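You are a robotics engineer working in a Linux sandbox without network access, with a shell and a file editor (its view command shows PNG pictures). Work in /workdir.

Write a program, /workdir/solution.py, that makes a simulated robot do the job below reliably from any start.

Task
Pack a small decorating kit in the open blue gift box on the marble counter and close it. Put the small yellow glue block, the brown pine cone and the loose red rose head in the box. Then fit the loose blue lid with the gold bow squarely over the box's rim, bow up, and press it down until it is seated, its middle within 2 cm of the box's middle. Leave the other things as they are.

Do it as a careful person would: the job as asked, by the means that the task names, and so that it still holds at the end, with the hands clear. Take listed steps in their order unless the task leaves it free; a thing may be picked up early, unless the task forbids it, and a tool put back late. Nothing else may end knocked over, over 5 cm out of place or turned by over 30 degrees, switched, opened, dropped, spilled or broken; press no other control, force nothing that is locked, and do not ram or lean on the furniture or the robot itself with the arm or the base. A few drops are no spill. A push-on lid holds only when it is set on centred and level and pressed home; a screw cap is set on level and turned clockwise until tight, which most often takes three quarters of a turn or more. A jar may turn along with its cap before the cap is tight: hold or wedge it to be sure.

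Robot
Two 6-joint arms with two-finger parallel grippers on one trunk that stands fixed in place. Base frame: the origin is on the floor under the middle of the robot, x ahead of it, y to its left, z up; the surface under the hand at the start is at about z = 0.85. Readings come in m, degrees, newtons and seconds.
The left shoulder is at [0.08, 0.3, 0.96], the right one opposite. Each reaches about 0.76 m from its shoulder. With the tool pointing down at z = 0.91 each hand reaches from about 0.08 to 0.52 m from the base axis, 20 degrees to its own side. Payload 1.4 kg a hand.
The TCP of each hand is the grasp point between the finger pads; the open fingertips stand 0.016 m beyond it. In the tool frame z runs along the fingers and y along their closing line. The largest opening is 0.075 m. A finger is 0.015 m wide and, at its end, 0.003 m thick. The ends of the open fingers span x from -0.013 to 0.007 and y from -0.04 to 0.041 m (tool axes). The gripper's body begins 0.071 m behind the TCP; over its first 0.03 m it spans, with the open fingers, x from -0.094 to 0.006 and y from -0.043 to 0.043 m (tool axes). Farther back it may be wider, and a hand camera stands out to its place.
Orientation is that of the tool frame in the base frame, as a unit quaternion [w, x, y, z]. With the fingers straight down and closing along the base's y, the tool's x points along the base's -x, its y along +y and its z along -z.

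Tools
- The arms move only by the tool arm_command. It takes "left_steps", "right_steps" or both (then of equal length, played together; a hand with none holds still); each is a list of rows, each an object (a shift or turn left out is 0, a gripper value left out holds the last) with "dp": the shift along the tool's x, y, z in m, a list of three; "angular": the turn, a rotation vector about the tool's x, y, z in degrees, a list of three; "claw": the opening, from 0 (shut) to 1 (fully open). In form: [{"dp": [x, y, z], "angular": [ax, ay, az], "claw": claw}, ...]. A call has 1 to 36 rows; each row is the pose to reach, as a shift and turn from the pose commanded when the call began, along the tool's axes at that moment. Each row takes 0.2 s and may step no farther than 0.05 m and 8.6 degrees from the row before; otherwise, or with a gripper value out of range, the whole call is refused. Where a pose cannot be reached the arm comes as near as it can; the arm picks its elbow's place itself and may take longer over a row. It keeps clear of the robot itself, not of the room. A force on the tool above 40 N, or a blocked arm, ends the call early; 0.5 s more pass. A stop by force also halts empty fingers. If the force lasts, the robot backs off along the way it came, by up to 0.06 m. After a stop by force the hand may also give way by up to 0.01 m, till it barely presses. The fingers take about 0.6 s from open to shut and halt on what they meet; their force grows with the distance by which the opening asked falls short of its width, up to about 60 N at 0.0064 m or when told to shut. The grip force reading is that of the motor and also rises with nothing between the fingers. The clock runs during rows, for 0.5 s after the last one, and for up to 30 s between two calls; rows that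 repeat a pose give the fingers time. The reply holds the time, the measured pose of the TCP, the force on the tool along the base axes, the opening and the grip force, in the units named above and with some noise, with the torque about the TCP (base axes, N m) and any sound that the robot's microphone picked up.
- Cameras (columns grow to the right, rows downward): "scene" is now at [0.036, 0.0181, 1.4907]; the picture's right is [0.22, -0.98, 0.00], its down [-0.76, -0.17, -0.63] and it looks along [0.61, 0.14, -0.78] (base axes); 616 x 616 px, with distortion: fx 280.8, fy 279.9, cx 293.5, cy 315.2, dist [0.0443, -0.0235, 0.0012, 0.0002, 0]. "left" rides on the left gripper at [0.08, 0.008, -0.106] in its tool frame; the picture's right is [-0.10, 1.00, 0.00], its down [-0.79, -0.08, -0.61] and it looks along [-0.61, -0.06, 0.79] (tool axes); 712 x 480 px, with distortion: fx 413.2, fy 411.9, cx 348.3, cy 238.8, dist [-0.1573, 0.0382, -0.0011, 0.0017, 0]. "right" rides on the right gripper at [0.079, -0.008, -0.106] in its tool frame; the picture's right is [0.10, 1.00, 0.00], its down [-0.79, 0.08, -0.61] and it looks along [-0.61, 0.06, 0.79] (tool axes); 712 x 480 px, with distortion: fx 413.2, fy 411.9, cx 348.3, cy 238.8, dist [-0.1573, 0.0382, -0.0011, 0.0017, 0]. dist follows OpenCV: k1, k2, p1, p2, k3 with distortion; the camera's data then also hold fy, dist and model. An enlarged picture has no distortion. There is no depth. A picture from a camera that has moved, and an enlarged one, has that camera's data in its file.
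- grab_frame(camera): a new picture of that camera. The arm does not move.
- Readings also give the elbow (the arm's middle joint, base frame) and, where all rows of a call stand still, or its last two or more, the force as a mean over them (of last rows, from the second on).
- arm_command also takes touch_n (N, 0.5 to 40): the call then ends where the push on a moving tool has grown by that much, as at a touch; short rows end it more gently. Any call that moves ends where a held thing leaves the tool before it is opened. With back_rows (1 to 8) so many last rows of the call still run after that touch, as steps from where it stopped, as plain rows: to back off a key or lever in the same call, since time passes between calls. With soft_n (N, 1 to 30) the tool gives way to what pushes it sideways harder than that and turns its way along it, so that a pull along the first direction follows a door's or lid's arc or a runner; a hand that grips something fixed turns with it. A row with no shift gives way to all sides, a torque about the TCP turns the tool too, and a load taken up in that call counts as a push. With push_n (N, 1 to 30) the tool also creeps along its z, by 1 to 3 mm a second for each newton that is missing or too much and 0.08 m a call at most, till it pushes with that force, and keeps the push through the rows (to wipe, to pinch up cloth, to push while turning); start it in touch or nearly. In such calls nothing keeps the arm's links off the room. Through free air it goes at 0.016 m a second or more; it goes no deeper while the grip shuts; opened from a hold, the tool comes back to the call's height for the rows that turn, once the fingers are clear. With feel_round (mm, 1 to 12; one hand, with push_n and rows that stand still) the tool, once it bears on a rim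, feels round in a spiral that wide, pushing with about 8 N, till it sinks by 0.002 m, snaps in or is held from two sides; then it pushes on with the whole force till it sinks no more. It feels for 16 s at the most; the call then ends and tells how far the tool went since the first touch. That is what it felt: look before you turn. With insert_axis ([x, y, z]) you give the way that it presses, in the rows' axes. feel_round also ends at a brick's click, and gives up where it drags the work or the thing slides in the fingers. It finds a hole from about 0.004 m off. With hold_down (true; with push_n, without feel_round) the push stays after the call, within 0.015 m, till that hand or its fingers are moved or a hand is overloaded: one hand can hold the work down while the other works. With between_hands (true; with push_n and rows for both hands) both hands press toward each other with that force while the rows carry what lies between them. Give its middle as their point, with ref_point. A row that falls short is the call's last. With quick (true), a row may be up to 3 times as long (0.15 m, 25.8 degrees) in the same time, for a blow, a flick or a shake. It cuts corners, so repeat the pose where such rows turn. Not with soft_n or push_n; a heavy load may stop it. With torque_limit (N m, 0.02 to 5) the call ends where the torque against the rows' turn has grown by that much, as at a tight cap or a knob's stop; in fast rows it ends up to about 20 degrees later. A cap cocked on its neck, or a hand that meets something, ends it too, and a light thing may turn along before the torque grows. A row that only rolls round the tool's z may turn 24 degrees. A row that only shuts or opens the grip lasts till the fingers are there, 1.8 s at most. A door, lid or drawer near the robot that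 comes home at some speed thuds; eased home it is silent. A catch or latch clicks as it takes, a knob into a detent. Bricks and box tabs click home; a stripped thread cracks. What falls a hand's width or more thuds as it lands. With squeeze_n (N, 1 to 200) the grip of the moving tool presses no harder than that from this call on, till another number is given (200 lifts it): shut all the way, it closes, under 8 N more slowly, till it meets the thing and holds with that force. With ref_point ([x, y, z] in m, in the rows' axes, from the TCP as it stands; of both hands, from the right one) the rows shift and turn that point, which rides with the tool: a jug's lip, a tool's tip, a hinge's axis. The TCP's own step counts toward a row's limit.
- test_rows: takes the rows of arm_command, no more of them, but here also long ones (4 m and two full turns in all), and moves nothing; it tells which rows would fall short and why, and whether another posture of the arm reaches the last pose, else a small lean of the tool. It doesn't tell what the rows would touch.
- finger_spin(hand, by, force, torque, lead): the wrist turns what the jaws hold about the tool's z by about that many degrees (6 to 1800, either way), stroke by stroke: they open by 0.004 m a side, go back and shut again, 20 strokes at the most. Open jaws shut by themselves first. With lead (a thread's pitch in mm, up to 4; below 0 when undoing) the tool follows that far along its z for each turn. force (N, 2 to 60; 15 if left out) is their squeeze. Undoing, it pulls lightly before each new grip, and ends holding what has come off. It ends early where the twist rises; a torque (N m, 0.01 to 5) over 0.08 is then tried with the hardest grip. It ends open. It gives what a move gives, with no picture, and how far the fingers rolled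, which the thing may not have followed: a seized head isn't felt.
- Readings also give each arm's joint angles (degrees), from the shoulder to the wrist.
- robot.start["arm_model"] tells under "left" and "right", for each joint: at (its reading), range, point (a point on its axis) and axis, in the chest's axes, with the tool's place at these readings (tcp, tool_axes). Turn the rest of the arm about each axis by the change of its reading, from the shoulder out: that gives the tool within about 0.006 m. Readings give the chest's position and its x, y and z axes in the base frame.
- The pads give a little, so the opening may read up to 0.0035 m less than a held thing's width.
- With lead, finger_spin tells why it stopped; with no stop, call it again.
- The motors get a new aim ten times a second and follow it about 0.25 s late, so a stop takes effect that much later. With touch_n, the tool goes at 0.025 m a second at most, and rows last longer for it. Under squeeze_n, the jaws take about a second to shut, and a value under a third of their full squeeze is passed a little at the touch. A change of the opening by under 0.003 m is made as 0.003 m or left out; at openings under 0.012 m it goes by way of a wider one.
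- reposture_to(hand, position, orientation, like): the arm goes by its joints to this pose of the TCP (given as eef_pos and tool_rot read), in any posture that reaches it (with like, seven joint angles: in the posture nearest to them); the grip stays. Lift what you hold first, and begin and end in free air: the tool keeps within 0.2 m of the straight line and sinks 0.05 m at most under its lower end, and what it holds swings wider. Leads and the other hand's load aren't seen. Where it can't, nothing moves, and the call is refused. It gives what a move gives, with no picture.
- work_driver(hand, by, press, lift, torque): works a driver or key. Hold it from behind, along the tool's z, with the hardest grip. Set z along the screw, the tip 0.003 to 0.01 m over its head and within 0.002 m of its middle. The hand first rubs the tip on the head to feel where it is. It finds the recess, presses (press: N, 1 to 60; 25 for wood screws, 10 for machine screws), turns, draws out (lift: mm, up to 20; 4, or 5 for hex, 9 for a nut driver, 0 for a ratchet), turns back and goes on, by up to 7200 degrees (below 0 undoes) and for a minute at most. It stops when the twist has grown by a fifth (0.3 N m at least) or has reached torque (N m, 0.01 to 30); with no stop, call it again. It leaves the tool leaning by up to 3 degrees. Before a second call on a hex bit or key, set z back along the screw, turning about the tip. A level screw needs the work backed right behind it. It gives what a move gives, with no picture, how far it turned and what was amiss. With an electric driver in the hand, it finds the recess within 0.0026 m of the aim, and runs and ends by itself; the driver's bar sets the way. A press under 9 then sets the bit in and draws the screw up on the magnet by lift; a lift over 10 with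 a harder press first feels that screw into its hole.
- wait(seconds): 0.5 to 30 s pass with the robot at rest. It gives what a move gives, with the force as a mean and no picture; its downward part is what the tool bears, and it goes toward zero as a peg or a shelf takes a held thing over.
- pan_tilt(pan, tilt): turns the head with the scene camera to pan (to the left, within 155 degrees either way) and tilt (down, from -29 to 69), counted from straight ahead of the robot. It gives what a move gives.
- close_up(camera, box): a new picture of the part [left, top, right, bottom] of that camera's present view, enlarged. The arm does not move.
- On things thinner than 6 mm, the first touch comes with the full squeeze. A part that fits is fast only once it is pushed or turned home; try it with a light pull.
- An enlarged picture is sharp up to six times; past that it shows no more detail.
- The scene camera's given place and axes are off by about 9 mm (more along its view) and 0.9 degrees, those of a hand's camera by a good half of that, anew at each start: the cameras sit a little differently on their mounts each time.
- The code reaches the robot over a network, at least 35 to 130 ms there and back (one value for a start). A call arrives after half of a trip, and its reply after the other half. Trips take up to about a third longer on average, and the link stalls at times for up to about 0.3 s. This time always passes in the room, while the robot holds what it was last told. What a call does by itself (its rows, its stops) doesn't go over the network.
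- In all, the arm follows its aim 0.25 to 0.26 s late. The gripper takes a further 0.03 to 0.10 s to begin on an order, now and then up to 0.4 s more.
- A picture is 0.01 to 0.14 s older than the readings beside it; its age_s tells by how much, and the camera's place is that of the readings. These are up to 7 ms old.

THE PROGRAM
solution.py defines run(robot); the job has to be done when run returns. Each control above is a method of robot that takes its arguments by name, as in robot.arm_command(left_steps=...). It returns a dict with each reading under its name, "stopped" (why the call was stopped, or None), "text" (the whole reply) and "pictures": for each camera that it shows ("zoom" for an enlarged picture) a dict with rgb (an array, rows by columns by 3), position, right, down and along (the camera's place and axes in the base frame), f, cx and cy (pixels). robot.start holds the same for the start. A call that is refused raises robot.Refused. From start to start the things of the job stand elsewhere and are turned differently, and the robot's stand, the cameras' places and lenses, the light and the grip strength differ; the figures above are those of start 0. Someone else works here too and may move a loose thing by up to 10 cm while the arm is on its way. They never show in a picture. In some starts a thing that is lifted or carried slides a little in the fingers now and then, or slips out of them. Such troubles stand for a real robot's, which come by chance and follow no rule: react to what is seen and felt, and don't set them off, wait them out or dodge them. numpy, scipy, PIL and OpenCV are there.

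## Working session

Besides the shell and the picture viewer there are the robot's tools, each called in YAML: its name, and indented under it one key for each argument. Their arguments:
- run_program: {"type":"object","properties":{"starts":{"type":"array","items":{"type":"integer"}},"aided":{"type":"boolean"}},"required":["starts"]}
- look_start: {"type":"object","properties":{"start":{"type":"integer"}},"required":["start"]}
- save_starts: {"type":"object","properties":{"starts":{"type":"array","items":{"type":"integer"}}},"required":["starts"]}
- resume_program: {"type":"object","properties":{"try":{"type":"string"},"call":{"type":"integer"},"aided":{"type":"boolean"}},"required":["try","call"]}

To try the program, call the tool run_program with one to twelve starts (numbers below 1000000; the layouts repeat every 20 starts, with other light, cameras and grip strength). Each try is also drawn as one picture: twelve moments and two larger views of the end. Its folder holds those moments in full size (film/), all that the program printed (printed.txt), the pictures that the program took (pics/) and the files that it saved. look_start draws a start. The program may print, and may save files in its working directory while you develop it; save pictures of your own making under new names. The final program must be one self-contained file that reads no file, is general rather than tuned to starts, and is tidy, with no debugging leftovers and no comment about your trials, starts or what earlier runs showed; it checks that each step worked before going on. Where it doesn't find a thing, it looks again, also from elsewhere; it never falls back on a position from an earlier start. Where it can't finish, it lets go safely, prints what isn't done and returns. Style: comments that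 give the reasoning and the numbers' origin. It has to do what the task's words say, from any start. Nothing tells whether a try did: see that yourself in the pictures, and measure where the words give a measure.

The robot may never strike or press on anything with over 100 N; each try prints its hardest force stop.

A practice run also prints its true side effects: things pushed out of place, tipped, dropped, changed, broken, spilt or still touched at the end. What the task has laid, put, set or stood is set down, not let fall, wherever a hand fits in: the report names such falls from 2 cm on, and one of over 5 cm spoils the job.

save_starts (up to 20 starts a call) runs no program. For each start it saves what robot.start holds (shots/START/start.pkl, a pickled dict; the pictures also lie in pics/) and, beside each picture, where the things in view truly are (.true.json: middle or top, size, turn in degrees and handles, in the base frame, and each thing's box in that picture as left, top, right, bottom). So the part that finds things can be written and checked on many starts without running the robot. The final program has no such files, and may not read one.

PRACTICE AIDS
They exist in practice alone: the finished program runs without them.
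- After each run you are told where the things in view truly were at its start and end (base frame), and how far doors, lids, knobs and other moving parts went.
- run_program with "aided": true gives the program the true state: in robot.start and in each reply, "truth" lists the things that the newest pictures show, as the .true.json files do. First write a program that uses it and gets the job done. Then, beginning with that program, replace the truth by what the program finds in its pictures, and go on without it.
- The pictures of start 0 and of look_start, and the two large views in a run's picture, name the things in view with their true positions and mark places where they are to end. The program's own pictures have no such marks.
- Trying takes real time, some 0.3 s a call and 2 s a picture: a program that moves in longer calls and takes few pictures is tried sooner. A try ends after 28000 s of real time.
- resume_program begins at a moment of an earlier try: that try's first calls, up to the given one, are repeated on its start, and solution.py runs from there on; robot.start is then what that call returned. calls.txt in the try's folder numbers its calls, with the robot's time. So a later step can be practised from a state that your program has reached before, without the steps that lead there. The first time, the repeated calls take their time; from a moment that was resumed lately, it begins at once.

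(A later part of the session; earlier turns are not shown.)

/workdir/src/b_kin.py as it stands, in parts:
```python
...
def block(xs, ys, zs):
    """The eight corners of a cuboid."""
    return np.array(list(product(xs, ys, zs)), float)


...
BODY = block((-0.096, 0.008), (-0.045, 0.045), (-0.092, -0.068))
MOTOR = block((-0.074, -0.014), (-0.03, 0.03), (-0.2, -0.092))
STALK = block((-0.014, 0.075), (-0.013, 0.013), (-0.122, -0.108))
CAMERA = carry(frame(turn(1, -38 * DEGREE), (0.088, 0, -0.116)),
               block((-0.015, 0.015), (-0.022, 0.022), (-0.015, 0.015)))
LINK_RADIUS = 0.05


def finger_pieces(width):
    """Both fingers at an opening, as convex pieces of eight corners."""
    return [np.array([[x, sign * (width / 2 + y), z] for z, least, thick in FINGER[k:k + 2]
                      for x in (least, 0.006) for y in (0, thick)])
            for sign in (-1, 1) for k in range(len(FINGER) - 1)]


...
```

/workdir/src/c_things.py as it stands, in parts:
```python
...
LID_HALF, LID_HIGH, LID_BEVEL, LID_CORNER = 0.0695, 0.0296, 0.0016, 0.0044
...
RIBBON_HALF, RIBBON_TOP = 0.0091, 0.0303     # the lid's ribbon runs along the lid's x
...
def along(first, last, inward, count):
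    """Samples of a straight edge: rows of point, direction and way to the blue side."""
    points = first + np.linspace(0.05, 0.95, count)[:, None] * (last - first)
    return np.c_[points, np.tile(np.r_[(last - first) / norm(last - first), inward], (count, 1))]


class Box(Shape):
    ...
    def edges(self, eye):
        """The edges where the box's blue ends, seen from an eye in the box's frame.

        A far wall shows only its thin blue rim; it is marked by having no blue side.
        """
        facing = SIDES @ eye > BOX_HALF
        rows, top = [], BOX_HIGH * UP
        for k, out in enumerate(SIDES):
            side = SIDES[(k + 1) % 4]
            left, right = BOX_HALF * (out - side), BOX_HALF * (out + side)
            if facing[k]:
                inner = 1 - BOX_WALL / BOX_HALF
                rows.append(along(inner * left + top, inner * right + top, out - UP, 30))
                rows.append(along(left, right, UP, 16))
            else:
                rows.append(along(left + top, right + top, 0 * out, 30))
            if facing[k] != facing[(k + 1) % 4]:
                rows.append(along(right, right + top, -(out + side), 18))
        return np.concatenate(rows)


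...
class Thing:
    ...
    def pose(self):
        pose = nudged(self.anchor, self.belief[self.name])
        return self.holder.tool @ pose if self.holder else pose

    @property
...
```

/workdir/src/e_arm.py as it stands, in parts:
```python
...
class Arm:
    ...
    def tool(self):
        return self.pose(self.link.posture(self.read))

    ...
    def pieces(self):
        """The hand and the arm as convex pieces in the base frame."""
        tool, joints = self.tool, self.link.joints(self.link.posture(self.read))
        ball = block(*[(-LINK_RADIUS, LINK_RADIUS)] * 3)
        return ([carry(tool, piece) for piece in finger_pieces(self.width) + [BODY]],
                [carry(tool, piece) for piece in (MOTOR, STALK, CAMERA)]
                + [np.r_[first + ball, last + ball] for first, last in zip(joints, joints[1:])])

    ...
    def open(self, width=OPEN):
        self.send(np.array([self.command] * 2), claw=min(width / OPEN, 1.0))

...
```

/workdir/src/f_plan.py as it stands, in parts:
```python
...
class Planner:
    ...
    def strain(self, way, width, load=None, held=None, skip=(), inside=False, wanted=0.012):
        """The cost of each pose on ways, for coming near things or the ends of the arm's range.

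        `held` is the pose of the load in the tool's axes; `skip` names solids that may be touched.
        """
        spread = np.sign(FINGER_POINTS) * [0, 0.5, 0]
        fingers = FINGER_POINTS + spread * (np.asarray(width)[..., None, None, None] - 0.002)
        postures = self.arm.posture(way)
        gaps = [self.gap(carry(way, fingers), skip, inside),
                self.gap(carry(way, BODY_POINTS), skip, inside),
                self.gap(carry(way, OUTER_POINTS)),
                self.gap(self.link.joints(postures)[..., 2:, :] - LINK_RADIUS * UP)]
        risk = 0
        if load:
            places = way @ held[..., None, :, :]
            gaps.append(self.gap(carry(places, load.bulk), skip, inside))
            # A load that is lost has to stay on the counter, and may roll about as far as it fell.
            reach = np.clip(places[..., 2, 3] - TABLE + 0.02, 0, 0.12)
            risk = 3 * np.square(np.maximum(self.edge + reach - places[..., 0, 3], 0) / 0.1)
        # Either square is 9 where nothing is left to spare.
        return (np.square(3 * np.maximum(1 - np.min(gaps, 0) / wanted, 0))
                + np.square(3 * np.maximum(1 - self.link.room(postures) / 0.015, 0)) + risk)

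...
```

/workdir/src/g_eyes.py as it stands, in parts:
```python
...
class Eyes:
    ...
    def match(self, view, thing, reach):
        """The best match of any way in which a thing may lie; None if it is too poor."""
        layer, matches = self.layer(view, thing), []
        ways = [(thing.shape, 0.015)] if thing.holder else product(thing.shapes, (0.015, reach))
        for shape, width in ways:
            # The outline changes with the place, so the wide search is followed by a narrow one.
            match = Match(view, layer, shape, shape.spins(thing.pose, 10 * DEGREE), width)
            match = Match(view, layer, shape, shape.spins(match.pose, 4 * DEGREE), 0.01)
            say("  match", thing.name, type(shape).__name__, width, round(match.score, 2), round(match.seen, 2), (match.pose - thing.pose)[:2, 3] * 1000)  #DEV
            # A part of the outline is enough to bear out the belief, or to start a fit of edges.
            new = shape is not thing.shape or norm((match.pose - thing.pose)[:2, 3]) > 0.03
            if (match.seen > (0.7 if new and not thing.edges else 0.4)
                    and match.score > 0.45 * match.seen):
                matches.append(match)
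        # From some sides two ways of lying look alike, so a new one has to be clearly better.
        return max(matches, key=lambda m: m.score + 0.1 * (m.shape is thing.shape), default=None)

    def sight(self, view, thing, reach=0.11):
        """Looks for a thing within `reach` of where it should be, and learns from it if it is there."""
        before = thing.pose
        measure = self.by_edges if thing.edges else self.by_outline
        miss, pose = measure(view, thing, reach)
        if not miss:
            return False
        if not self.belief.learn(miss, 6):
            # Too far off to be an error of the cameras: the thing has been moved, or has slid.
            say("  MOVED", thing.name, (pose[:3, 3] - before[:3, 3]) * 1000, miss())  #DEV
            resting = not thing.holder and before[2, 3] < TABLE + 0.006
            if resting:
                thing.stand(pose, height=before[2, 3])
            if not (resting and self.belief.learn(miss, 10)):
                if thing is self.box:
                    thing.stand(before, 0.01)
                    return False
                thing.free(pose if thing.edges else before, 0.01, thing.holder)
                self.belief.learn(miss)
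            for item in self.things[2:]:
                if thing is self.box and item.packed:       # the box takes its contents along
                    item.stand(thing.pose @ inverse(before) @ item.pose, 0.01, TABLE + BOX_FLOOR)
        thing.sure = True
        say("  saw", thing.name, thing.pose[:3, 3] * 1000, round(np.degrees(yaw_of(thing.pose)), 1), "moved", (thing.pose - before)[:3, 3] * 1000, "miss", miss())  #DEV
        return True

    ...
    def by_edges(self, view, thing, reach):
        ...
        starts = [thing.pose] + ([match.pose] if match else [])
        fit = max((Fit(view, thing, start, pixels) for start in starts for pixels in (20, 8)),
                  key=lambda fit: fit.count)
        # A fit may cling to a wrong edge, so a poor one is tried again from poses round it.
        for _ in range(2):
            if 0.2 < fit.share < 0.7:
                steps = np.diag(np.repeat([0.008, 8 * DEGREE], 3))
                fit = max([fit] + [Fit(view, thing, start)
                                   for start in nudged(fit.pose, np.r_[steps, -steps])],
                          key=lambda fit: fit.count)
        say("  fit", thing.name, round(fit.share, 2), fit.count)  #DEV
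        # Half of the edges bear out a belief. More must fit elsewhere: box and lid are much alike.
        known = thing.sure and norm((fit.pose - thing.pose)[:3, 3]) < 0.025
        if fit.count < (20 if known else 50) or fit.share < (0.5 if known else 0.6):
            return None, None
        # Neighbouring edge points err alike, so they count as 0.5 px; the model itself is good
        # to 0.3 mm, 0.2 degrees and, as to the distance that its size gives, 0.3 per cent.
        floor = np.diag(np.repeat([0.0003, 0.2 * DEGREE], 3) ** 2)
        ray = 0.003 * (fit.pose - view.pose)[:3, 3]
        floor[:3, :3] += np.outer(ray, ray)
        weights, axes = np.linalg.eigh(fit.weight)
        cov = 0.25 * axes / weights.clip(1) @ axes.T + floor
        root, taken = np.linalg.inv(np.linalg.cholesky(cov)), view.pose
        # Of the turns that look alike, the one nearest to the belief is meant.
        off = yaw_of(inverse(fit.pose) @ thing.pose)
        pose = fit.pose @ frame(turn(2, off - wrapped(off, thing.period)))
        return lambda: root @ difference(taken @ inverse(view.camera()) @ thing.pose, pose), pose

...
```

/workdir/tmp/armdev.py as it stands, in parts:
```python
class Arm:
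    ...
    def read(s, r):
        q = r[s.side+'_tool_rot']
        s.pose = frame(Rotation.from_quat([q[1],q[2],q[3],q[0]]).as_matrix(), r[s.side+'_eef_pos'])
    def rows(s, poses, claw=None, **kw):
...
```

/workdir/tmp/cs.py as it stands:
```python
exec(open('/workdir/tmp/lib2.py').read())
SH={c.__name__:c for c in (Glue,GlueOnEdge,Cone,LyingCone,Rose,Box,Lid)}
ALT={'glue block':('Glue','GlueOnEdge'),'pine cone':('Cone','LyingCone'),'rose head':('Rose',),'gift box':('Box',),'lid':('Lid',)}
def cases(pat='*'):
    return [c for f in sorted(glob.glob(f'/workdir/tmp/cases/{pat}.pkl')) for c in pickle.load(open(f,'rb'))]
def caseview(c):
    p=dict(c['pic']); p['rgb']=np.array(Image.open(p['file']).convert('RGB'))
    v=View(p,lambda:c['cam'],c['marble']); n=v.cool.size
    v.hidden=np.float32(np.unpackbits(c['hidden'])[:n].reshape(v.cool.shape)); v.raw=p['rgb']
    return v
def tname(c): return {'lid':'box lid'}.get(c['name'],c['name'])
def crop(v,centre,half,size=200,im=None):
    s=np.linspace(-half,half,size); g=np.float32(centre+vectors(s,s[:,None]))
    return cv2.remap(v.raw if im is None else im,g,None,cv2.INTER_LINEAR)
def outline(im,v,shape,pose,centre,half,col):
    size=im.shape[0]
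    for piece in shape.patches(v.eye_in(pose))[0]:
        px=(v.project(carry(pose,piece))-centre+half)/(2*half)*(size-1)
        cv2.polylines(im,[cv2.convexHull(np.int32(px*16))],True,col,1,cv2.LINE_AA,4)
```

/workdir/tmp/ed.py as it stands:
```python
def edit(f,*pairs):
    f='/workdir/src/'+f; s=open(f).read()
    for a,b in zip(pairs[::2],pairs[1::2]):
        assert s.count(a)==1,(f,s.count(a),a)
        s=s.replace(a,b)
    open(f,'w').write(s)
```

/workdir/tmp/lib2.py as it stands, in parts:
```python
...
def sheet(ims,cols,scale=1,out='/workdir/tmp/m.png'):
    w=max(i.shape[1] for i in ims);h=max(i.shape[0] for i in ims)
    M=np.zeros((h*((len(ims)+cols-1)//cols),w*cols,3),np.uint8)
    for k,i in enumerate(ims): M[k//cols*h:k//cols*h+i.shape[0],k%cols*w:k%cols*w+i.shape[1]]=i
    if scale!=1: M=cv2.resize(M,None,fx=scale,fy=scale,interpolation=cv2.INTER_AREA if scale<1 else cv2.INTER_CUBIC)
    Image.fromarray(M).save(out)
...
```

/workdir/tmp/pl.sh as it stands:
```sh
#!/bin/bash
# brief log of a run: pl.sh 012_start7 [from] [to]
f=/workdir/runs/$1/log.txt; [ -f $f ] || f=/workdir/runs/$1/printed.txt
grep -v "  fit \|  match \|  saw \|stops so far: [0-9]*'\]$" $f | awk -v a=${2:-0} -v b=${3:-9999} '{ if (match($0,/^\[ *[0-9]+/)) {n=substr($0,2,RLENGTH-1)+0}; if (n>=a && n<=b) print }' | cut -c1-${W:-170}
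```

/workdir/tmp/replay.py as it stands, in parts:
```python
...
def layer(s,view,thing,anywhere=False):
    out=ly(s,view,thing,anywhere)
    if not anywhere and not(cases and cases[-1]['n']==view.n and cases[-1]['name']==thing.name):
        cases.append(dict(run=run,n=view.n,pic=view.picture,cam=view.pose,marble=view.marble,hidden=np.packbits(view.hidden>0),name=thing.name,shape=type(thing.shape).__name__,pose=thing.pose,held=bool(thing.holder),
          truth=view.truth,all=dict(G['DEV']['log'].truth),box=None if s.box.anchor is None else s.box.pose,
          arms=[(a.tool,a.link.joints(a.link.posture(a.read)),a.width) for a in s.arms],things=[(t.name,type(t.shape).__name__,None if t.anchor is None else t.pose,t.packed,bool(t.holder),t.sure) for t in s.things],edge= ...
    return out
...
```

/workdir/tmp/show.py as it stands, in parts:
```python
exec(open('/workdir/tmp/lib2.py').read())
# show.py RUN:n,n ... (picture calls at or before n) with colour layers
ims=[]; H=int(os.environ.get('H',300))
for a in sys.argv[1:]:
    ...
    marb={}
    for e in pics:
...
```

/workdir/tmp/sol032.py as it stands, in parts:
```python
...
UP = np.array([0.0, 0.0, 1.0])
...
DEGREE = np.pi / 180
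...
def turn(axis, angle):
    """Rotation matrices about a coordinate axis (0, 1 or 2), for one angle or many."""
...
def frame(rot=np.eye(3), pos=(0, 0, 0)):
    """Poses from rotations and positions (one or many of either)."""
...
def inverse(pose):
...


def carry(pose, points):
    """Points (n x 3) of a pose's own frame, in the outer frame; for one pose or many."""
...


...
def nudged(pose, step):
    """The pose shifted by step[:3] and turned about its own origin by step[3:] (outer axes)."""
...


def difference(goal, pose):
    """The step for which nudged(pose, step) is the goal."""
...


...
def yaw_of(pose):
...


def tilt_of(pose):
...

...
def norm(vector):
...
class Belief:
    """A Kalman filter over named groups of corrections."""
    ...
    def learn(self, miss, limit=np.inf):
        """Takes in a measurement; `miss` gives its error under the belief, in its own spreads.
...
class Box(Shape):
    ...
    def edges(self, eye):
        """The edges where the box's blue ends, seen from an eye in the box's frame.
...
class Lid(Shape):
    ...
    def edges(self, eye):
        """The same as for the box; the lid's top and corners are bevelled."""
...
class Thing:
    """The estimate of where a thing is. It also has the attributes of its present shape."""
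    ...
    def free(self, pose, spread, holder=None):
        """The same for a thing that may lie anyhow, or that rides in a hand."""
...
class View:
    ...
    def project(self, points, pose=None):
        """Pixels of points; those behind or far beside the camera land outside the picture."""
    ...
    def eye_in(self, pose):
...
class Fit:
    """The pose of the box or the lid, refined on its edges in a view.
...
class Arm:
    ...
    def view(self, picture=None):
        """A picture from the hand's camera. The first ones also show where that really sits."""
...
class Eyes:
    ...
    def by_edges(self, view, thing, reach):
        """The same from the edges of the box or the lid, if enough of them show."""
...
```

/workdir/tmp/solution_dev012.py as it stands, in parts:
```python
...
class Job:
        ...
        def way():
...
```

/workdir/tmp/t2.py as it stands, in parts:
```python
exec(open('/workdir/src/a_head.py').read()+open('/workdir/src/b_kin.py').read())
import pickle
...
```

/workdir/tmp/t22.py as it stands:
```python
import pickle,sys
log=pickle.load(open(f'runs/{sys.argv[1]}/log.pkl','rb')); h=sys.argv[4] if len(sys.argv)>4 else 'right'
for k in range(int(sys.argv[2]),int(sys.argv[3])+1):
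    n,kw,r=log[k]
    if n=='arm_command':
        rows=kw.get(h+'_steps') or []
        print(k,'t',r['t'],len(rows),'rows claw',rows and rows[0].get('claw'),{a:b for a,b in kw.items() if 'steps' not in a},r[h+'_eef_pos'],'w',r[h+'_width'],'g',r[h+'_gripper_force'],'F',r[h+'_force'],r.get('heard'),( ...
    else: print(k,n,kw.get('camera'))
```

View /workdir/tmp/m.png

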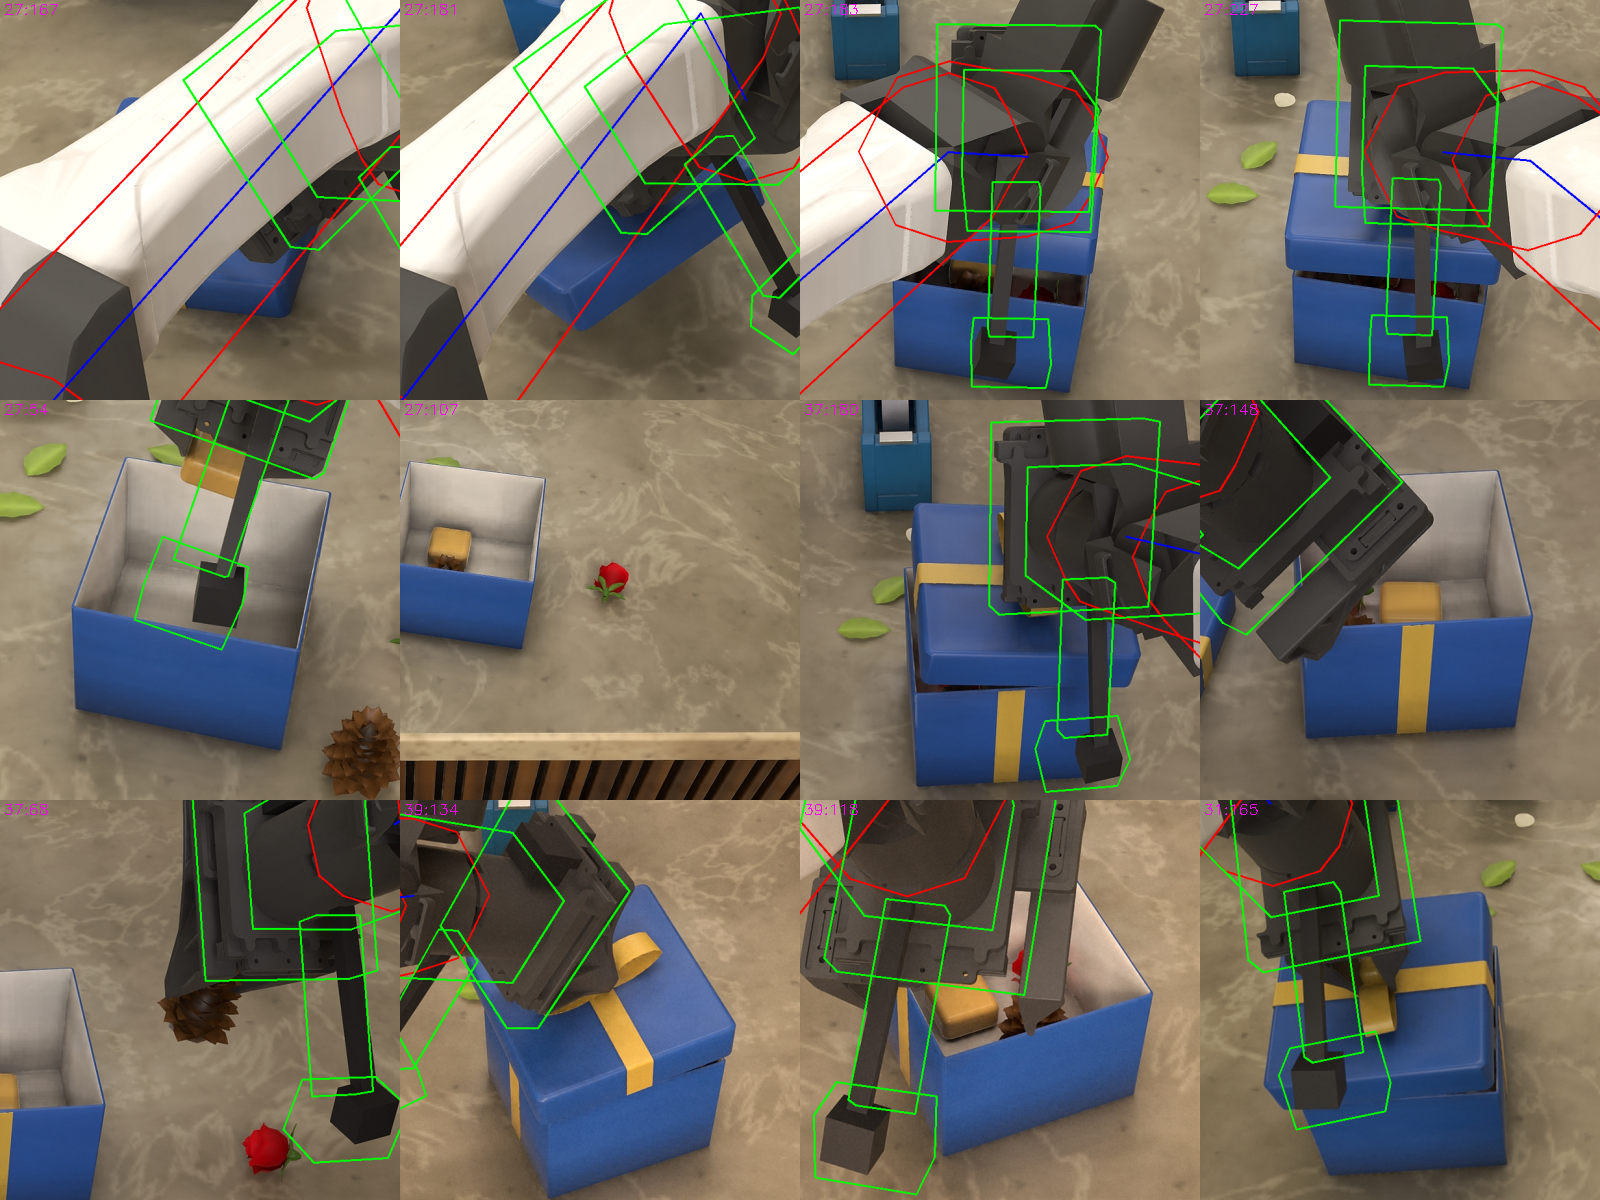

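```bash
cd /workdir; grep -h "held vs plan" runs/0[123]*/log.txt | awk '{print}' | sed 's/.*plan//' | awk '{gsub(/[\[\]]/," "); m=0; for(i=4;i<=6;i++){ if ($i>m) m=$i; if(-$i>m) m=-$i}; if (m>45) print}' ; W=200 tmp/pl.sh 032_start20 112 181 | grep -v "err\|TRUE gift"; W=200 tmp/pl.sh 032_start31 48 80
```

```text
     1.3   -0.2   -0.3  -46.9   -0.1 -135.2 
   -2.3  -0.5   0.7 -21.7   1.8 -51.4 
    0.2  -0.3  -1.6 -41.6  -3.3 -47.3 
    0.2  -0.2  -1.1 -32.8   0.1 -47.  
     0.5   -0.2   -0.1  -71.7    2.8 -132.7 
   -0.8  -0.    1.2 -34.8   6.6 -50.6 
    -0.4   -0.4    0.4  -63.2    3.  -145.3 
   -1.4  -0.4  -0.1 -35.3   1.8 -51.  
    1.    2.1  -1.5 -51.7   3.1 -41.5 
    1.   -0.3  -1.2 -50.9  -3.  -54.9 
     1.6   -0.2   -1.9  -34.1    1.3 -100.2 
   -1.4  -0.3  -1.7 -38.9   1.2 -88.5 
    -0.3   -0.6   -1.1  -43.4    4.6 -107.6 
   -2.4  -0.4  -0.3  -1.9  -4.2 -57.3 
   -2.9  -0.1  -0.4 -15.1  -0.4 -45.4 
    0.4  -0.1  -0.  -58.6  -3.5 -73.9 
[114 sz]     TRUE rose head ([0.441, 0.06, 0.871], 153.0, 0, [0.854, 0.889]) est-true [-15.4   4.2   0. ]
[116 s]   search glue block [(0.0, [572.0, 34.0]), (0.0, [527.0, 6.0]), (0.0, [538.0, 8.0])]
[116 s]   search pine cone [(0.0, [384.0, -440.0]), (0.0, [384.0, -440.0]), (0.0, [384.0, -360.0])]
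[116 s]   search rose head [(0.0, [384.0, -440.0]), (0.0, [384.0, -360.0]), (0.0, [384.0, -280.0])]
[118 sz] LID plans [(np.float64(0.5), 'left', array([18.8,  0.7,  0. ]), False), (np.float64(15.4), 'right', array([63. ,  0.8, 22.2]), False)]
[124 sz] LID plans [(np.float64(0.6), 'left', array([18.7,  1. , -0. ]), False), (np.float64(15.3), 'right', array([63. ,  1.1, 22.2]), False)]
[127 sz]     TRUE lid ([0.483, 0.289, 0.876], 22.0, 0, [0.85, 0.902]) est-true [-12.8   3.8 -11.2]
[130 sz]   width 16.0 46.9
[133 sz]     TRUE lid ([0.48, 0.291, 0.924], 29.0, 0, [0.897, 0.951]) est-true [-13.3   3.3 -10.5]
[133 sz]   held vs plan [   1.6   -0.2   -1.9  -34.1    1.3 -100.2]
[133 sz] FIT costs [951.1 238.6   0.5 149.5]
[135 sz]   rel [-1.1  3.2 44.5  0.8  0.8  0.2] TRUE [ 1.   3.  42.5] 1.0 1
[137 sz]   MOVED lid [  9.3  -3.7 -14.7] [-7.7 12.6  1.2  3.  11.3  3.6]
[137 sz]   rel [-1.7 -2.5 36.2 -4.4 -9.4 -0.6] TRUE [-13.    1.   48.5] 0.0 8
[151 sz]     TRUE lid ([0.437, 0.026, 0.959], -49.0, 12, [0.919, 0.999]) est-true [-12.3   2.7  -9.5]
[153 sz] LID plans [(np.float64(1.0), 'left', array([33.1,  0.8,  0.2]), False), (np.float64(2.7), 'right', array([49.2,  0.6, 18.4]), False)]
[156 sz]     TRUE lid ([0.437, 0.026, 0.959], -49.0, 12, [0.919, 0.999]) est-true [-12.5   2.7  -9.1]
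[159 sz]   width 16.7 42.8
[162 sz]     TRUE lid ([0.436, 0.024, 1.009], -48.0, 12, [0.969, 1.049]) est-true [-12.5   3.2  -8.7]
[162 sz]   held vs plan [ -1.1  -0.3  -0.8 -15.6   0.2 -25.2]
[162 sz] FIT costs [1121.1  276.4    0.5  175.3]
[164 sz]   MOVED gift box [-1.8  1.3 -3. ] [ 1.5 -4.7  9.1  0.3 -0.3 -9.3]
[164 sz]   rel [-2.7  3.2 43.8  0.8  1.2 -2.2] TRUE [-1.   3.  42.5] -3.0 1
[166 sz]   rel [-10.2   1.2  50.8  -1.   -8.8  -0.4] TRUE [-14.    3.   49.5] -1.0 9
[179 sz]     TRUE lid ([0.44, 0.03, 0.947], -49.0, 0, [0.921, 0.973]) est-true [-10.8   1.1 -10.2]
[181 sz] real time 952 s
[181 sz] real time 952 s
[ 52 sz] PICK pine cone Cone right cost 1.4 4.7 width 72 tilt 21
[ 55 sz]     TRUE pine cone ([0.502, -0.086, 0.878], -104.0, 0, [0.85, 0.906]) est-true [ 9.5 -8.6  0. ]
[ 58 sz]     TRUE pine cone ([0.502, -0.086, 0.878], -104.0, 0, [0.85, 0.906]) est-true [ 9.3 -8.6  0. ]
[ 59 sz]   err [-1.4 -1.6 -1.5 -4.2  3.2 -2.6]
[ 59 sz]   err [-1.4 -1.6 -1.5 -4.2  3.2 -2.6]
[ 61 sz]   width 0.0 31.6
[ 61 sz] MISHAP the fingers missed the pine cone
[ 65 sz] PICK pine cone Cone right cost 1.4 4.7 width 74 tilt 23
[ 68 sz]   MOVED pine cone [-23.4  -5.7   0. ] [ -5.1 -12.7   0. ]
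[ 68 sz]     TRUE pine cone ([0.478, -0.092, 0.878], -135.0, 0, [0.85, 0.906]) est-true [10.4 -8.7  0. ]
[ 68 sz] MISHAP the pine cone has moved
[ 71 sz] PICK pine cone Cone right cost 1.4 4.8 width 72 tilt 22
[ 74 sz]     TRUE pine cone ([0.478, -0.092, 0.878], -135.0, 0, [0.85, 0.906]) est-true [ 9.5 -8.7  0. ]
[ 77 sz]     TRUE pine cone ([0.478, -0.092, 0.878], -135.0, 0, [0.85, 0.906]) est-true [ 9.  -8.8  0. ]
[ 78 sz]   err [ 1.1  1.4  0.8  5.8 -1.5  3.3]
[ 78 sz]   err [ 1.1  1.4  0.8  5.8 -1.5  3.3]
[ 80 sz]   width 38.1 7.9
```

```bash
cd /workdir; grep -n "^\[ \(5[89]\|6[0-8]\)" runs/032_start31/log.txt | cut -c1-170; python tmp/t22.py 032_start31 58 66 right | cut -c1-200;  grep  "^\[13[4-9]" runs/032_start20/log.txt | cut -c1-170; H=330 C=4 python tmp/show.py 032_start31:57,58,64,65,67,68 032_start20:135,137
```

```text
137:[ 58 sz]   match pine cone Cone 0.015 0.57 0.67 [-4.7 -0.9]
138:[ 58 sz]   match pine cone Cone 0.11 0.57 0.67 [-4.7 -0.9]
139:[ 58 sz]   match pine cone LyingCone 0.015 0.57 0.67 [-1.8 -1.3]
140:[ 58 sz]   match pine cone LyingCone 0.11 0.57 0.67 [-1.8 -1.3]
141:[ 58 sz]   saw pine cone [511.3 -94.6 850. ] -10.0 moved [-0.1 -0.   0. ] miss [-0.2 -0.7  0. ]
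142:[ 58 sz]   match pine cone Cone 0.015 0.84 1.0 [0. 0.]
143:[ 58 sz]   match pine cone Cone 0.11 0.84 1.0 [0. 0.]
144:[ 58 sz]   match pine cone LyingCone 0.015 0.72 1.0 [ 2.3 -2. ]
145:[ 58 sz]   match pine cone LyingCone 0.11 0.72 1.0 [ 2.3 -2. ]
146:[ 58 sz]   saw pine cone [511.3 -94.6 850. ] -10.0 moved [0. 0. 0.] miss [-0. -0.  0.]
147:[ 58 sz]     TRUE pine cone ([0.502, -0.086, 0.878], -104.0, 0, [0.85, 0.906]) est-true [ 9.3 -8.6  0. ]
148:[ 59 sz]   err [-1.4 -1.6 -1.5 -4.2  3.2 -2.6]
149:[ 59 sz]   err [-1.4 -1.6 -1.5 -4.2  3.2 -2.6]
150:[ 61 sz]   width 0.0 31.6
151:[ 61 sz] MISHAP the fingers missed the pine cone
152:[ 64 sz]   match gift box Box 0.015 0.74 1.0 [-0. -0.]
153:[ 64 sz]   match gift box Box 0.11 0.74 1.0 [-0. -0.]
154:[ 64 sz]   fit gift box 0.76 142
155:[ 64 sz]   saw gift box [453.9 126.1 850. ] 3.6 moved [0. 0. 0.] miss [-0.4 -0.8  0.  -0.5 -0.2 -0.3]
156:[ 65 sz]   match pine cone Cone 0.015 0.33 0.41 [-26.5  -2.9]
157:[ 65 sz]   match pine cone Cone 0.11 0.32 0.41 [-26.4  -2.9]
158:[ 65 sz]   match pine cone LyingCone 0.015 0.33 0.44 [-26.4  -2.2]
159:[ 65 sz]   match pine cone LyingCone 0.11 0.32 0.4 [-22.8  -4. ]
160:[ 65 sz]   saw pine cone [511.4 -94.8 850. ] -10.0 moved [-0. -0.  0.] miss [-0.2 -1.   0. ]
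161:[ 65 sz] PICK pine cone Cone right cost 1.4 4.7 width 74 tilt 23
162:[ 68 sz]   match pine cone Cone 0.015 0.87 1.0 [-23.4  -5.7]
163:[ 68 sz]   match pine cone Cone 0.11 0.88 1.0 [-23.4  -5.7]
164:[ 68 sz]   match pine cone LyingCone 0.015 0.88 1.0 [-21.2  -5.4]
165:[ 68 sz]   match pine cone LyingCone 0.11 0.88 1.0 [-21.1  -5.4]
166:[ 68 sz]   MOVED pine cone [-23.4  -5.7   0. ] [ -5.1 -12.7   0. ]
167:[ 68 sz]   saw pine cone [ 488.  -100.4  850. ] -10.0 moved [-23.4  -5.7   0. ] miss [-0.  0.  0.]
168:[ 68 sz]   match pine cone Cone 0.015 0.85 0.99 [ 1.9 -1.9]
169:[ 68 sz]   match pine cone Cone 0.11 0.85 0.99 [ 1.9 -1.9]
170:[ 68 sz]   match pine cone LyingCone 0.015 0.85 1.0 [6.6 1.2]
171:[ 68 sz]   match pine cone LyingCone 0.11 0.85 1.0 [6.6 1.2]
172:[ 68 sz]   saw pine cone [ 488.4 -100.7  850. ] -10.0 moved [ 0.4 -0.3  0. ] miss [0.2 0.  0. ]
173:[ 68 sz]     TRUE pine cone ([0.478, -0.092, 0.878], -135.0, 0, [0.85, 0.906]) est-true [10.4 -8.7  0. ]
174:[ 68 sz] MISHAP the pine cone has moved
58 close_up scene
59 t 152.6 10 rows claw None {} [0.5031, -0.084, 0.8756] w 0.0708 g 0.0 F [-7.1, -2.1, -0.3] None 
60 t 158.2 3 rows claw 0.0 {'squeeze_n': 8.0} [0.507, -0.0837, 0.8764] w 0.0 g 31.2 F [1.3, 1.0, 1.8] None 
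61 t 159.4 3 rows claw None {} [0.507, -0.0838, 0.8763] w 0.0 g 31.6 F [1.3, 0.8, 2.2] None 
62 t 164.8 22 rows claw None {} [0.5599, -0.0047, 1.0056] w 0.0 g 31.6 F [-6.2, -5.5, -2.5] None 
63 t 166.2 2 rows claw 1.0 {} [0.5599, -0.0034, 1.0004] w 0.0744 g 0.0 F [1.8, 0.3, 0.9] None 
64 close_up scene
65 close_up scene
66 t 185.2 10 rows claw None {} [0.4461, -0.0886, 0.9965] w 0.0744 g 0.1 F [4.4, 3.4, 0.6] None 
[135 sz]   match gift box Box 0.015 0.63 0.83 [5.3 0.2]
[135 sz]   match gift box Box 0.11 0.63 0.83 [5.3 0.2]
[135 sz]   fit gift box 0.87 78
[135 sz]   saw gift box [422.1  31.8 850. ] 39.6 moved [ 0. -0.  0.] miss [-1.1 -0.5  1.8  0.  -1.2 -0. ]
[135 sz]   fit lid 0.73 65
[135 sz]   saw lid [420.9  34.9 965.5] -140.1 moved [-0.1  2.4 -2. ] miss [ 0.6 -0.8 -0.2 -0.9  0.3 -0.4]
[135 sz]   rel [-1.1  3.2 44.5  0.8  0.8  0.2] TRUE [ 1.   3.  42.5] 1.0 1
[137 sz]   match gift box Box 0.015 0.5 0.59 [5.3 0.2]
[137 sz]   match gift box Box 0.11 0.5 0.59 [5.3 0.2]
[137 sz]   fit gift box 0.95 52
[137 sz]   saw gift box [422.   31.7 850. ] 39.6 moved [-0. -0.  0.] miss [-1.2 -0.5  1.7 -0.1 -0.1 -0.1]
[137 sz]   fit lid 0.5 42
[137 sz]   MOVED lid [  9.3  -3.7 -14.7] [-7.7 12.6  1.2  3.  11.3  3.6]
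[137 sz]   saw lid [420.3  29.2 957.2] -140.6 moved [  9.3  -3.7 -14.7] miss [ 0.  0. -0.  0.  0.  0.]
[137 sz]   rel [-1.7 -2.5 36.2 -4.4 -9.4 -0.6] TRUE [-13.    1.   48.5] 0.0 8
[139 sz]   err [ 0.9  0.1  1.3 -1.2 -9.4 -2.3]
```

View /workdir/tmp/m.png

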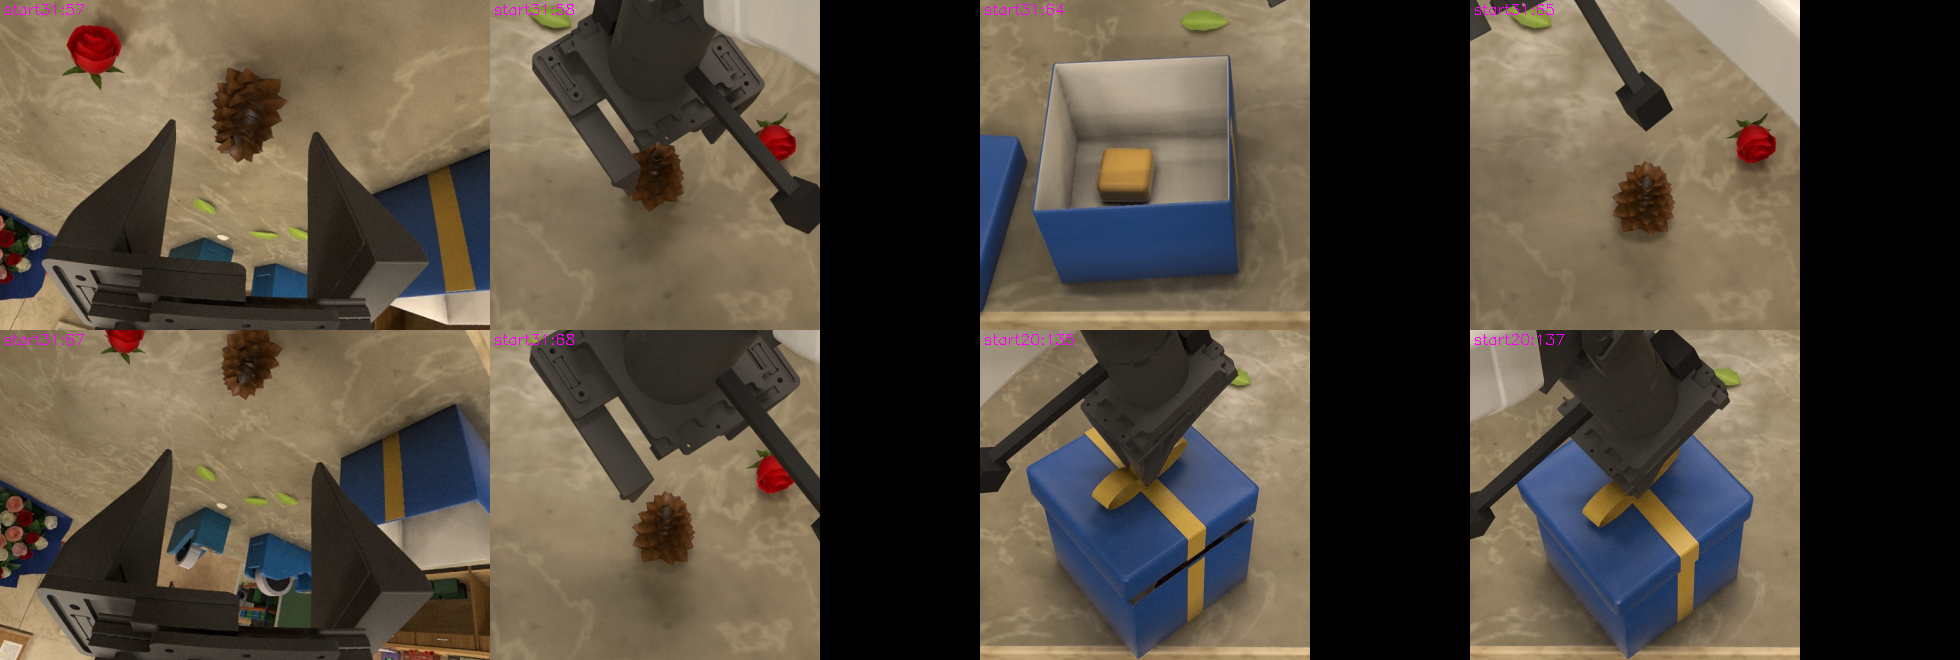

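```bash
cd /workdir; mkdir -p old/src5; cp src/*.py old/src5/
python - <<'E'
exec(open('/workdir/tmp/ed.py').read())
edit('b_kin.py','''LINK_RADIUS = 0.05
''','''LINK_RADIUS = 0.04
BALL = np.array([way / norm(way) for way in block(*[(-1, 0, 1)] * 3) if way.any()])
''','''    """The eight corners of a cuboid."""''','''    """The corners of a cuboid, or the points of a grid."""''')
edit('e_arm.py','''        ball = block(*[(-LINK_RADIUS, LINK_RADIUS)] * 3)
''','''        ball = LINK_RADIUS * BALL
''')
edit('f_plan.py','''[..., 2:, :] - LINK_RADIUS * UP)]''','''[..., 2:, :] - (LINK_RADIUS + 0.01) * UP)]''')
E
cat > tmp/t46.py <<'E'
exec(open('/workdir/tmp/cs.py').read())
say=lambda *a:None
class FA:
    def __init__(s,tool,j,w): s.tool,s.j,s.width=tool,j,w
    def pieces(s):
        ball=LINK_RADIUS*BALL
        return ([carry(s.tool,p) for p in finger_pieces(s.width)+[BODY]],[carry(s.tool,p) for p in (MOTOR,STALK,CAMERA)]+[np.r_[a+ball,b+ball] for a,b in zip(s.j,s.j[1:])])
class FE(Eyes):
    edge=0
def world(c):
    b=Belief(); arms=[FA(*a) for a in c['arms']]; T=[]
    for n,sh,pose,packed,held,sure in c['things']:
        t=Thing(b,*[SH[x]() for x in ALT[n]]); t.shape=[x for x in t.shapes if type(x).__name__==sh][0]
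        if pose is not None: t.free(pose,.003,min(arms,key=lambda a:norm(a.tool[:3,3]-pose[:3,3])) if held else None)
        t.packed,t.sure=packed,sure; T.append(t)
    e=FE(None,b,arms,T); e.edge=c['edge']; return e,[t for t in T if t.name==c['name']][0]
if __name__=='__main__':
  for c in cases(sys.argv[1]):
    if 'arms' not in c or c['name'] not in('lid','gift box'): continue
    held=any(t[4] and t[0]=='lid' for t in c['things'])
    if not held: continue
    v=caseview(c); e,t=world(c); log=[]; say=lambda *a:log.append(a); t0=time.time()
    miss,pose=e.by_edges(v,t,.11); tr=c['all'].get(tname(c))
    f=[a for a in log if a[0]=='  fit']
    if not f: continue
    print(c['run'][9:],c['n'],c['name'][:4],'z' if 'dist' not in c['pic'] else 'h',f[0][2:],'NONE' if pose is None else (np.round((pose-c['pose'])[:3,3]*1000,1),round(np.degrees(tilt_of(pose)),1)),tr and tr['tilt'],'%.1fs'%(time.time()-t0))
E
python tmp/t46.py '032_start27' | sed 's/np.float64//g; s/array//g'
```

```text
27 181 lid z (1.0, 24) (([3.3, 3.6, 3.9]), (0.5)) 14 0.0s
27 183 gift z (0.92, 48) (([-1.1, -1.7, -1.6]), (0.3)) 0 0.2s
27 183 lid z (0.81, 29) (([ 8.7, -0.6, -0.3]), (1.6)) 13 0.3s
27 188 gift z (0.92, 48) (([-0.8, -1.6, -1.8]), (0.3)) 0 0.2s
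27 188 lid z (0.74, 26) (([5.1, 0.2, 4.3]), (1.1)) 13 0.1s
27 193 gift z (0.94, 49) (([-0.5, -1.6, -2. ]), (0.2)) 0 0.2s
27 193 lid z (0.76, 26) (([5.2, 0.3, 4.4]), (1.2)) 13 0.1s
27 225 lid z (0.91, 21) (([-1.3,  2. , -1.2]), (2.3)) 1 0.0s
27 227 gift z (0.88, 61) (([ 0.8, -0.1, -1.2]), (0.2)) 0 0.2s
27 227 lid z (0.91, 61) (([-3.3,  2.7,  2.1]), (0.5)) 0 0.1s
27 229 gift z (0.89, 51) (([ 0.7, -0.1, -1. ]), (0.1)) 0 0.2s
27 229 lid z (0.82, 50) (([-0.5, -2.4, -0. ]), (8.4)) 8 0.1s
```

```bash
cd /workdir; python - <<'E'
exec(open('/workdir/tmp/ed.py').read())
edit('c_things.py','''            if facing[k]:
                middle, inward = LID_HALF * out, UP
            elif (eye - core * out - LID_HIGH * UP) @ (out + UP) > 0:
                middle, inward = LID_HALF * out + (LID_HIGH - LID_BEVEL) * UP, UP - out
            else:
                middle, inward = core * out + LID_HIGH * UP, -out
            edge = along(middle - core * side, middle + core * side, inward, 30)
            rows.append(edge[abs(edge[:, 1]) > RIBBON_HALF + 0.003])
''','''            top = core * out + LID_HIGH * UP
            lines = [(LID_HALF * out, UP)] if facing[k] else []
            if facing[k] and eye[2] < LID_HIGH:
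                lines.append((top, out - UP))
            elif not facing[k] and eye[2] > LID_HIGH:
                bevel_shows = (eye - top) @ (out + UP) > 0
                lines.append((top + LID_BEVEL * (out - UP), UP - out) if bevel_shows else (top, -out))
            for middle, inward in lines:
                edge = along(middle - core * side, middle + core * side, inward, 30)
                rows.append(edge[abs(edge[:, 1]) > RIBBON_HALF + 0.003])
''','''        pose = nudged(self.anchor, self.belief[self.name])
        return self.holder.tool @ pose if self.holder else pose
''','''        if self.holder:          # a load turns about the place where it is gripped
            return self.holder.tool @ nudged(np.eye(4), self.belief[self.name]) @ self.anchor
        return nudged(self.anchor, self.belief[self.name])
''')
edit('g_eyes.py','''        if not self.belief.learn(miss, 6):
''','''        tipped = thing.holder and thing.edges and tilt_of(inverse(before) @ pose) > 7 * DEGREE
        if tipped or not self.belief.learn(miss, 6):
''','''        self.layer(view, thing)
        if view.eye_in(thing.pose)[2] < thing.high + 0.03:
            return None, None            # seen edge-on, its outline says too little
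        match = None if thing.holder else self.match(view, thing, reach)
        starts = [thing.pose] + ([match.pose] if match else [])
        fit = max((Fit(view, thing, start, pixels) for start in starts for pixels in (20, 8)),
                  key=lambda fit: fit.count)
''','''        self.layer(view, thing)
        believed = thing.pose
        if thing.holder:
            # The pads let the lid tip about their closing line, but not leave its place by much.
            grip = inverse(believed) @ thing.holder.tool
            starts = believed @ grip @ frame(turn(1, np.arange(-20, 21, 4) * DEGREE)) @ inverse(grip)
        elif view.eye_in(believed)[2] < thing.high + 0.03:
            return None, None            # seen edge-on, its outline alone says too little
        else:
            match = self.match(view, thing, reach)
            starts = [believed] + ([match.pose] if match else [])

        def worth(fit):
            slide = difference(fit.pose @ grip, believed @ grip) if thing.holder else np.zeros(6)
            return fit.count * (1 - (norm(slide[:3]) / 0.02) ** 2 - (norm(slide[3:]) / 0.8) ** 2)

        fit = max((Fit(view, thing, start, pixels) for start in starts for pixels in (20, 8)), key=worth)
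''','''                                   for start in nudged(fit.pose, np.r_[steps, -steps])],
                          key=lambda fit: fit.count)
''','''                                   for start in nudged(fit.pose, np.r_[steps, -steps])], key=worth)
''','''        known = thing.sure and norm((fit.pose - thing.pose)[:3, 3]) < 0.025
        if fit.count < (20''','''        known = thing.sure and norm((fit.pose - believed)[:3, 3]) < 0.025
        if worth(fit) < (20''','''yaw_of(inverse(fit.pose) @ thing.pose)''','''yaw_of(inverse(fit.pose) @ believed)''')
E
cat >> tmp/ed.py <<'E'
E
(python tmp/replay.py 032_start20; python tmp/replay.py 032_start28; python tmp/replay.py 032_start24) 2>&1 | grep cases &
python tmp/t46.py '032_start*' | sed 's/np.float64//g; s/array//g' | grep -v gift; wait
```

```text
27 181 lid z (1.0, 24) (([3.3, 3.6, 3.9]), (0.5)) 14 0.4s
27 180 lid h (0.6, 36) (([ 2.7,  1.9, -1.4]), (9.1)) 14 0.6s
27 183 lid z (0.88, 28) (([-2.4,  1.4,  2.6]), (8.3)) 13 0.6s
27 184 lid h (0.74, 46) (([ 2.9, -2.7, -2. ]), (9.0)) 13 0.4s
27 188 lid z (0.9, 27) (([-2.4,  1.5,  2.6]), (8.4)) 13 0.6s
27 189 lid h (0.79, 49) (([ 3.4, -1.3, -2.3]), (8.8)) 13 0.4s
27 193 lid z (0.97, 28) (([-6.4,  2.2,  1.8]), (12.3)) 13 0.6s
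27 194 lid h (0.77, 48) (([ 2.8, -1.3, -3.1]), (9.9)) 13 0.1s
27 225 lid z (1.0, 23) (([-3.8,  0.9, -2.2]), (5.1)) 1 0.3s
27 224 lid h (0.51, 50) (([-0. , -1.1,  3.7]), (3.0)) 1 0.8s
27 227 lid z (0.94, 63) (([-3.2,  2.7,  2. ]), (0.5)) 0 0.6s
27 229 lid z (0.82, 50) (([-0.5, -2.4, -0. ]), (8.4)) 8 0.6s
31 161 lid z (0.88, 102) (([-1.3, -2. ,  2.7]), (0.3)) 0 0.5s
31 160 lid h (0.84, 81) (([ 0.8, -1.6, -0.2]), (0.4)) 0 0.5s
31 163 lid z (0.78, 91) (([-0.6, -0.7, -0.2]), (0.4)) 0 0.7s
31 165 lid z (0.75, 70) (([-1.7, -2. ,  0.6]), (8.3)) 8 0.7s
35 142 lid z (1.0, 118) (([-1.9,  1.6,  2.7]), (0.6)) 1 0.8s
35 141 lid h (0.83, 82) (([ 2.2, -2.1, -0.3]), (0.7)) 1 0.8s
35 161 lid z (0.95, 55) (([-5.6,  1.9, -1.2]), (1.2)) 1 1.0s
35 160 lid h (0.55, 42) (([-1.2, -0.4, -2.5]), (1.1)) 1 1.0s
35 163 lid z (0.82, 73) (([-5.8,  5.2,  1.9]), (1.5)) 1 0.6s
35 165 lid z (0.73, 65) (([-1.8,  0.1,  0.9]), (8.2)) 8 0.7s
37 157 lid z (0.96, 88) (([-4.1,  0.6, -1.5]), (0.4)) 0 0.8s
37 156 lid h (0.65, 71) (([-0.5, -0.2, -2.4]), (0.2)) 0 1.6s
37 176 lid z (0.89, 64) (([-1.7,  3.1,  0.5]), (1.3)) 1 0.7s
37 175 lid h (0.66, 68) (([ 0.3,  2.7, -6.7]), (7.0)) 1 1.0s
37 178 lid z (0.83, 74) (([0.2, 1. , 0.6]), (0.6)) 1 0.7s
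37 180 lid z (0.81, 70) (([-0.9, -0.7,  0.7]), (8.0)) 8 0.7s
39 130 lid z (0.86, 63) (([-2.6, -0.8,  1.3]), (0.8)) 1 0.8s
39 129 lid h (0.6, 52) (([0. , 0.3, 0. ]), (0.8)) 1 1.4s
39 132 lid z (0.81, 87) (([1.8, 5.1, 0.5]), (0.9)) 1 0.6s
39 134 lid z (0.66, 70) (([-0.8, -0. , -0.3]), (8.0)) 8 1.2s
032_start20 76 cases 181 of 182
032_start28 91 cases 213 of 214
032_start24 65 cases 148 of 149
```

```bash
cd /workdir; cat > tmp/t47.py <<'E'
src=open('/workdir/tmp/t46.py').read(); exec(src[:src.index("if __name__")])
ims=[]
for a in sys.argv[1:]:
  r,ns=a.split(':'); cs=cases('*'+r)
  for n in map(int,ns.split(',')):
    c=[c for c in cs if c['n']==n and c['name']=='lid'][0]
    v=caseview(c); e,t=world(c); miss,pose=e.by_edges(v,t,.11); im=v.raw.copy(); im[v.hidden>0]=(im[v.hidden>0]*.7+[60,0,0]).astype(np.uint8)
    for P,col in((c['pose'],(255,255,0)),(pose,(0,255,0))):
        if P is not None:
            for p in v.project(carry(P,t.edges(v.eye_in(P))[:,:3])): cv2.circle(im,tuple(np.int32(p)),2,col,-1)
    print(a,n,v.eye_in(c['pose'])*1000)
    im=cv2.resize(im,None,fx=400/im.shape[0],fy=400/im.shape[0],interpolation=cv2.INTER_AREA); cv2.putText(im,f"{r}:{n}",(3,14),0,.5,(255,0,255),1); ims.append(im)
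sheet(ims,3)
E
python tmp/t47.py 27:180,224 37:175,156 35:160 39:129
```

```text
27:180,224 180 [  17.59 -129.83   24.93]
27:180,224 224 [  28.97 -134.43   29.09]
37:175,156 175 [-21.59 133.52  37.28]
37:175,156 156 [ -8.5  130.92  72.45]
35:160 160 [-26.2  130.04  48.89]
39:129 129 [   9.53 -139.85   47.4 ]
```

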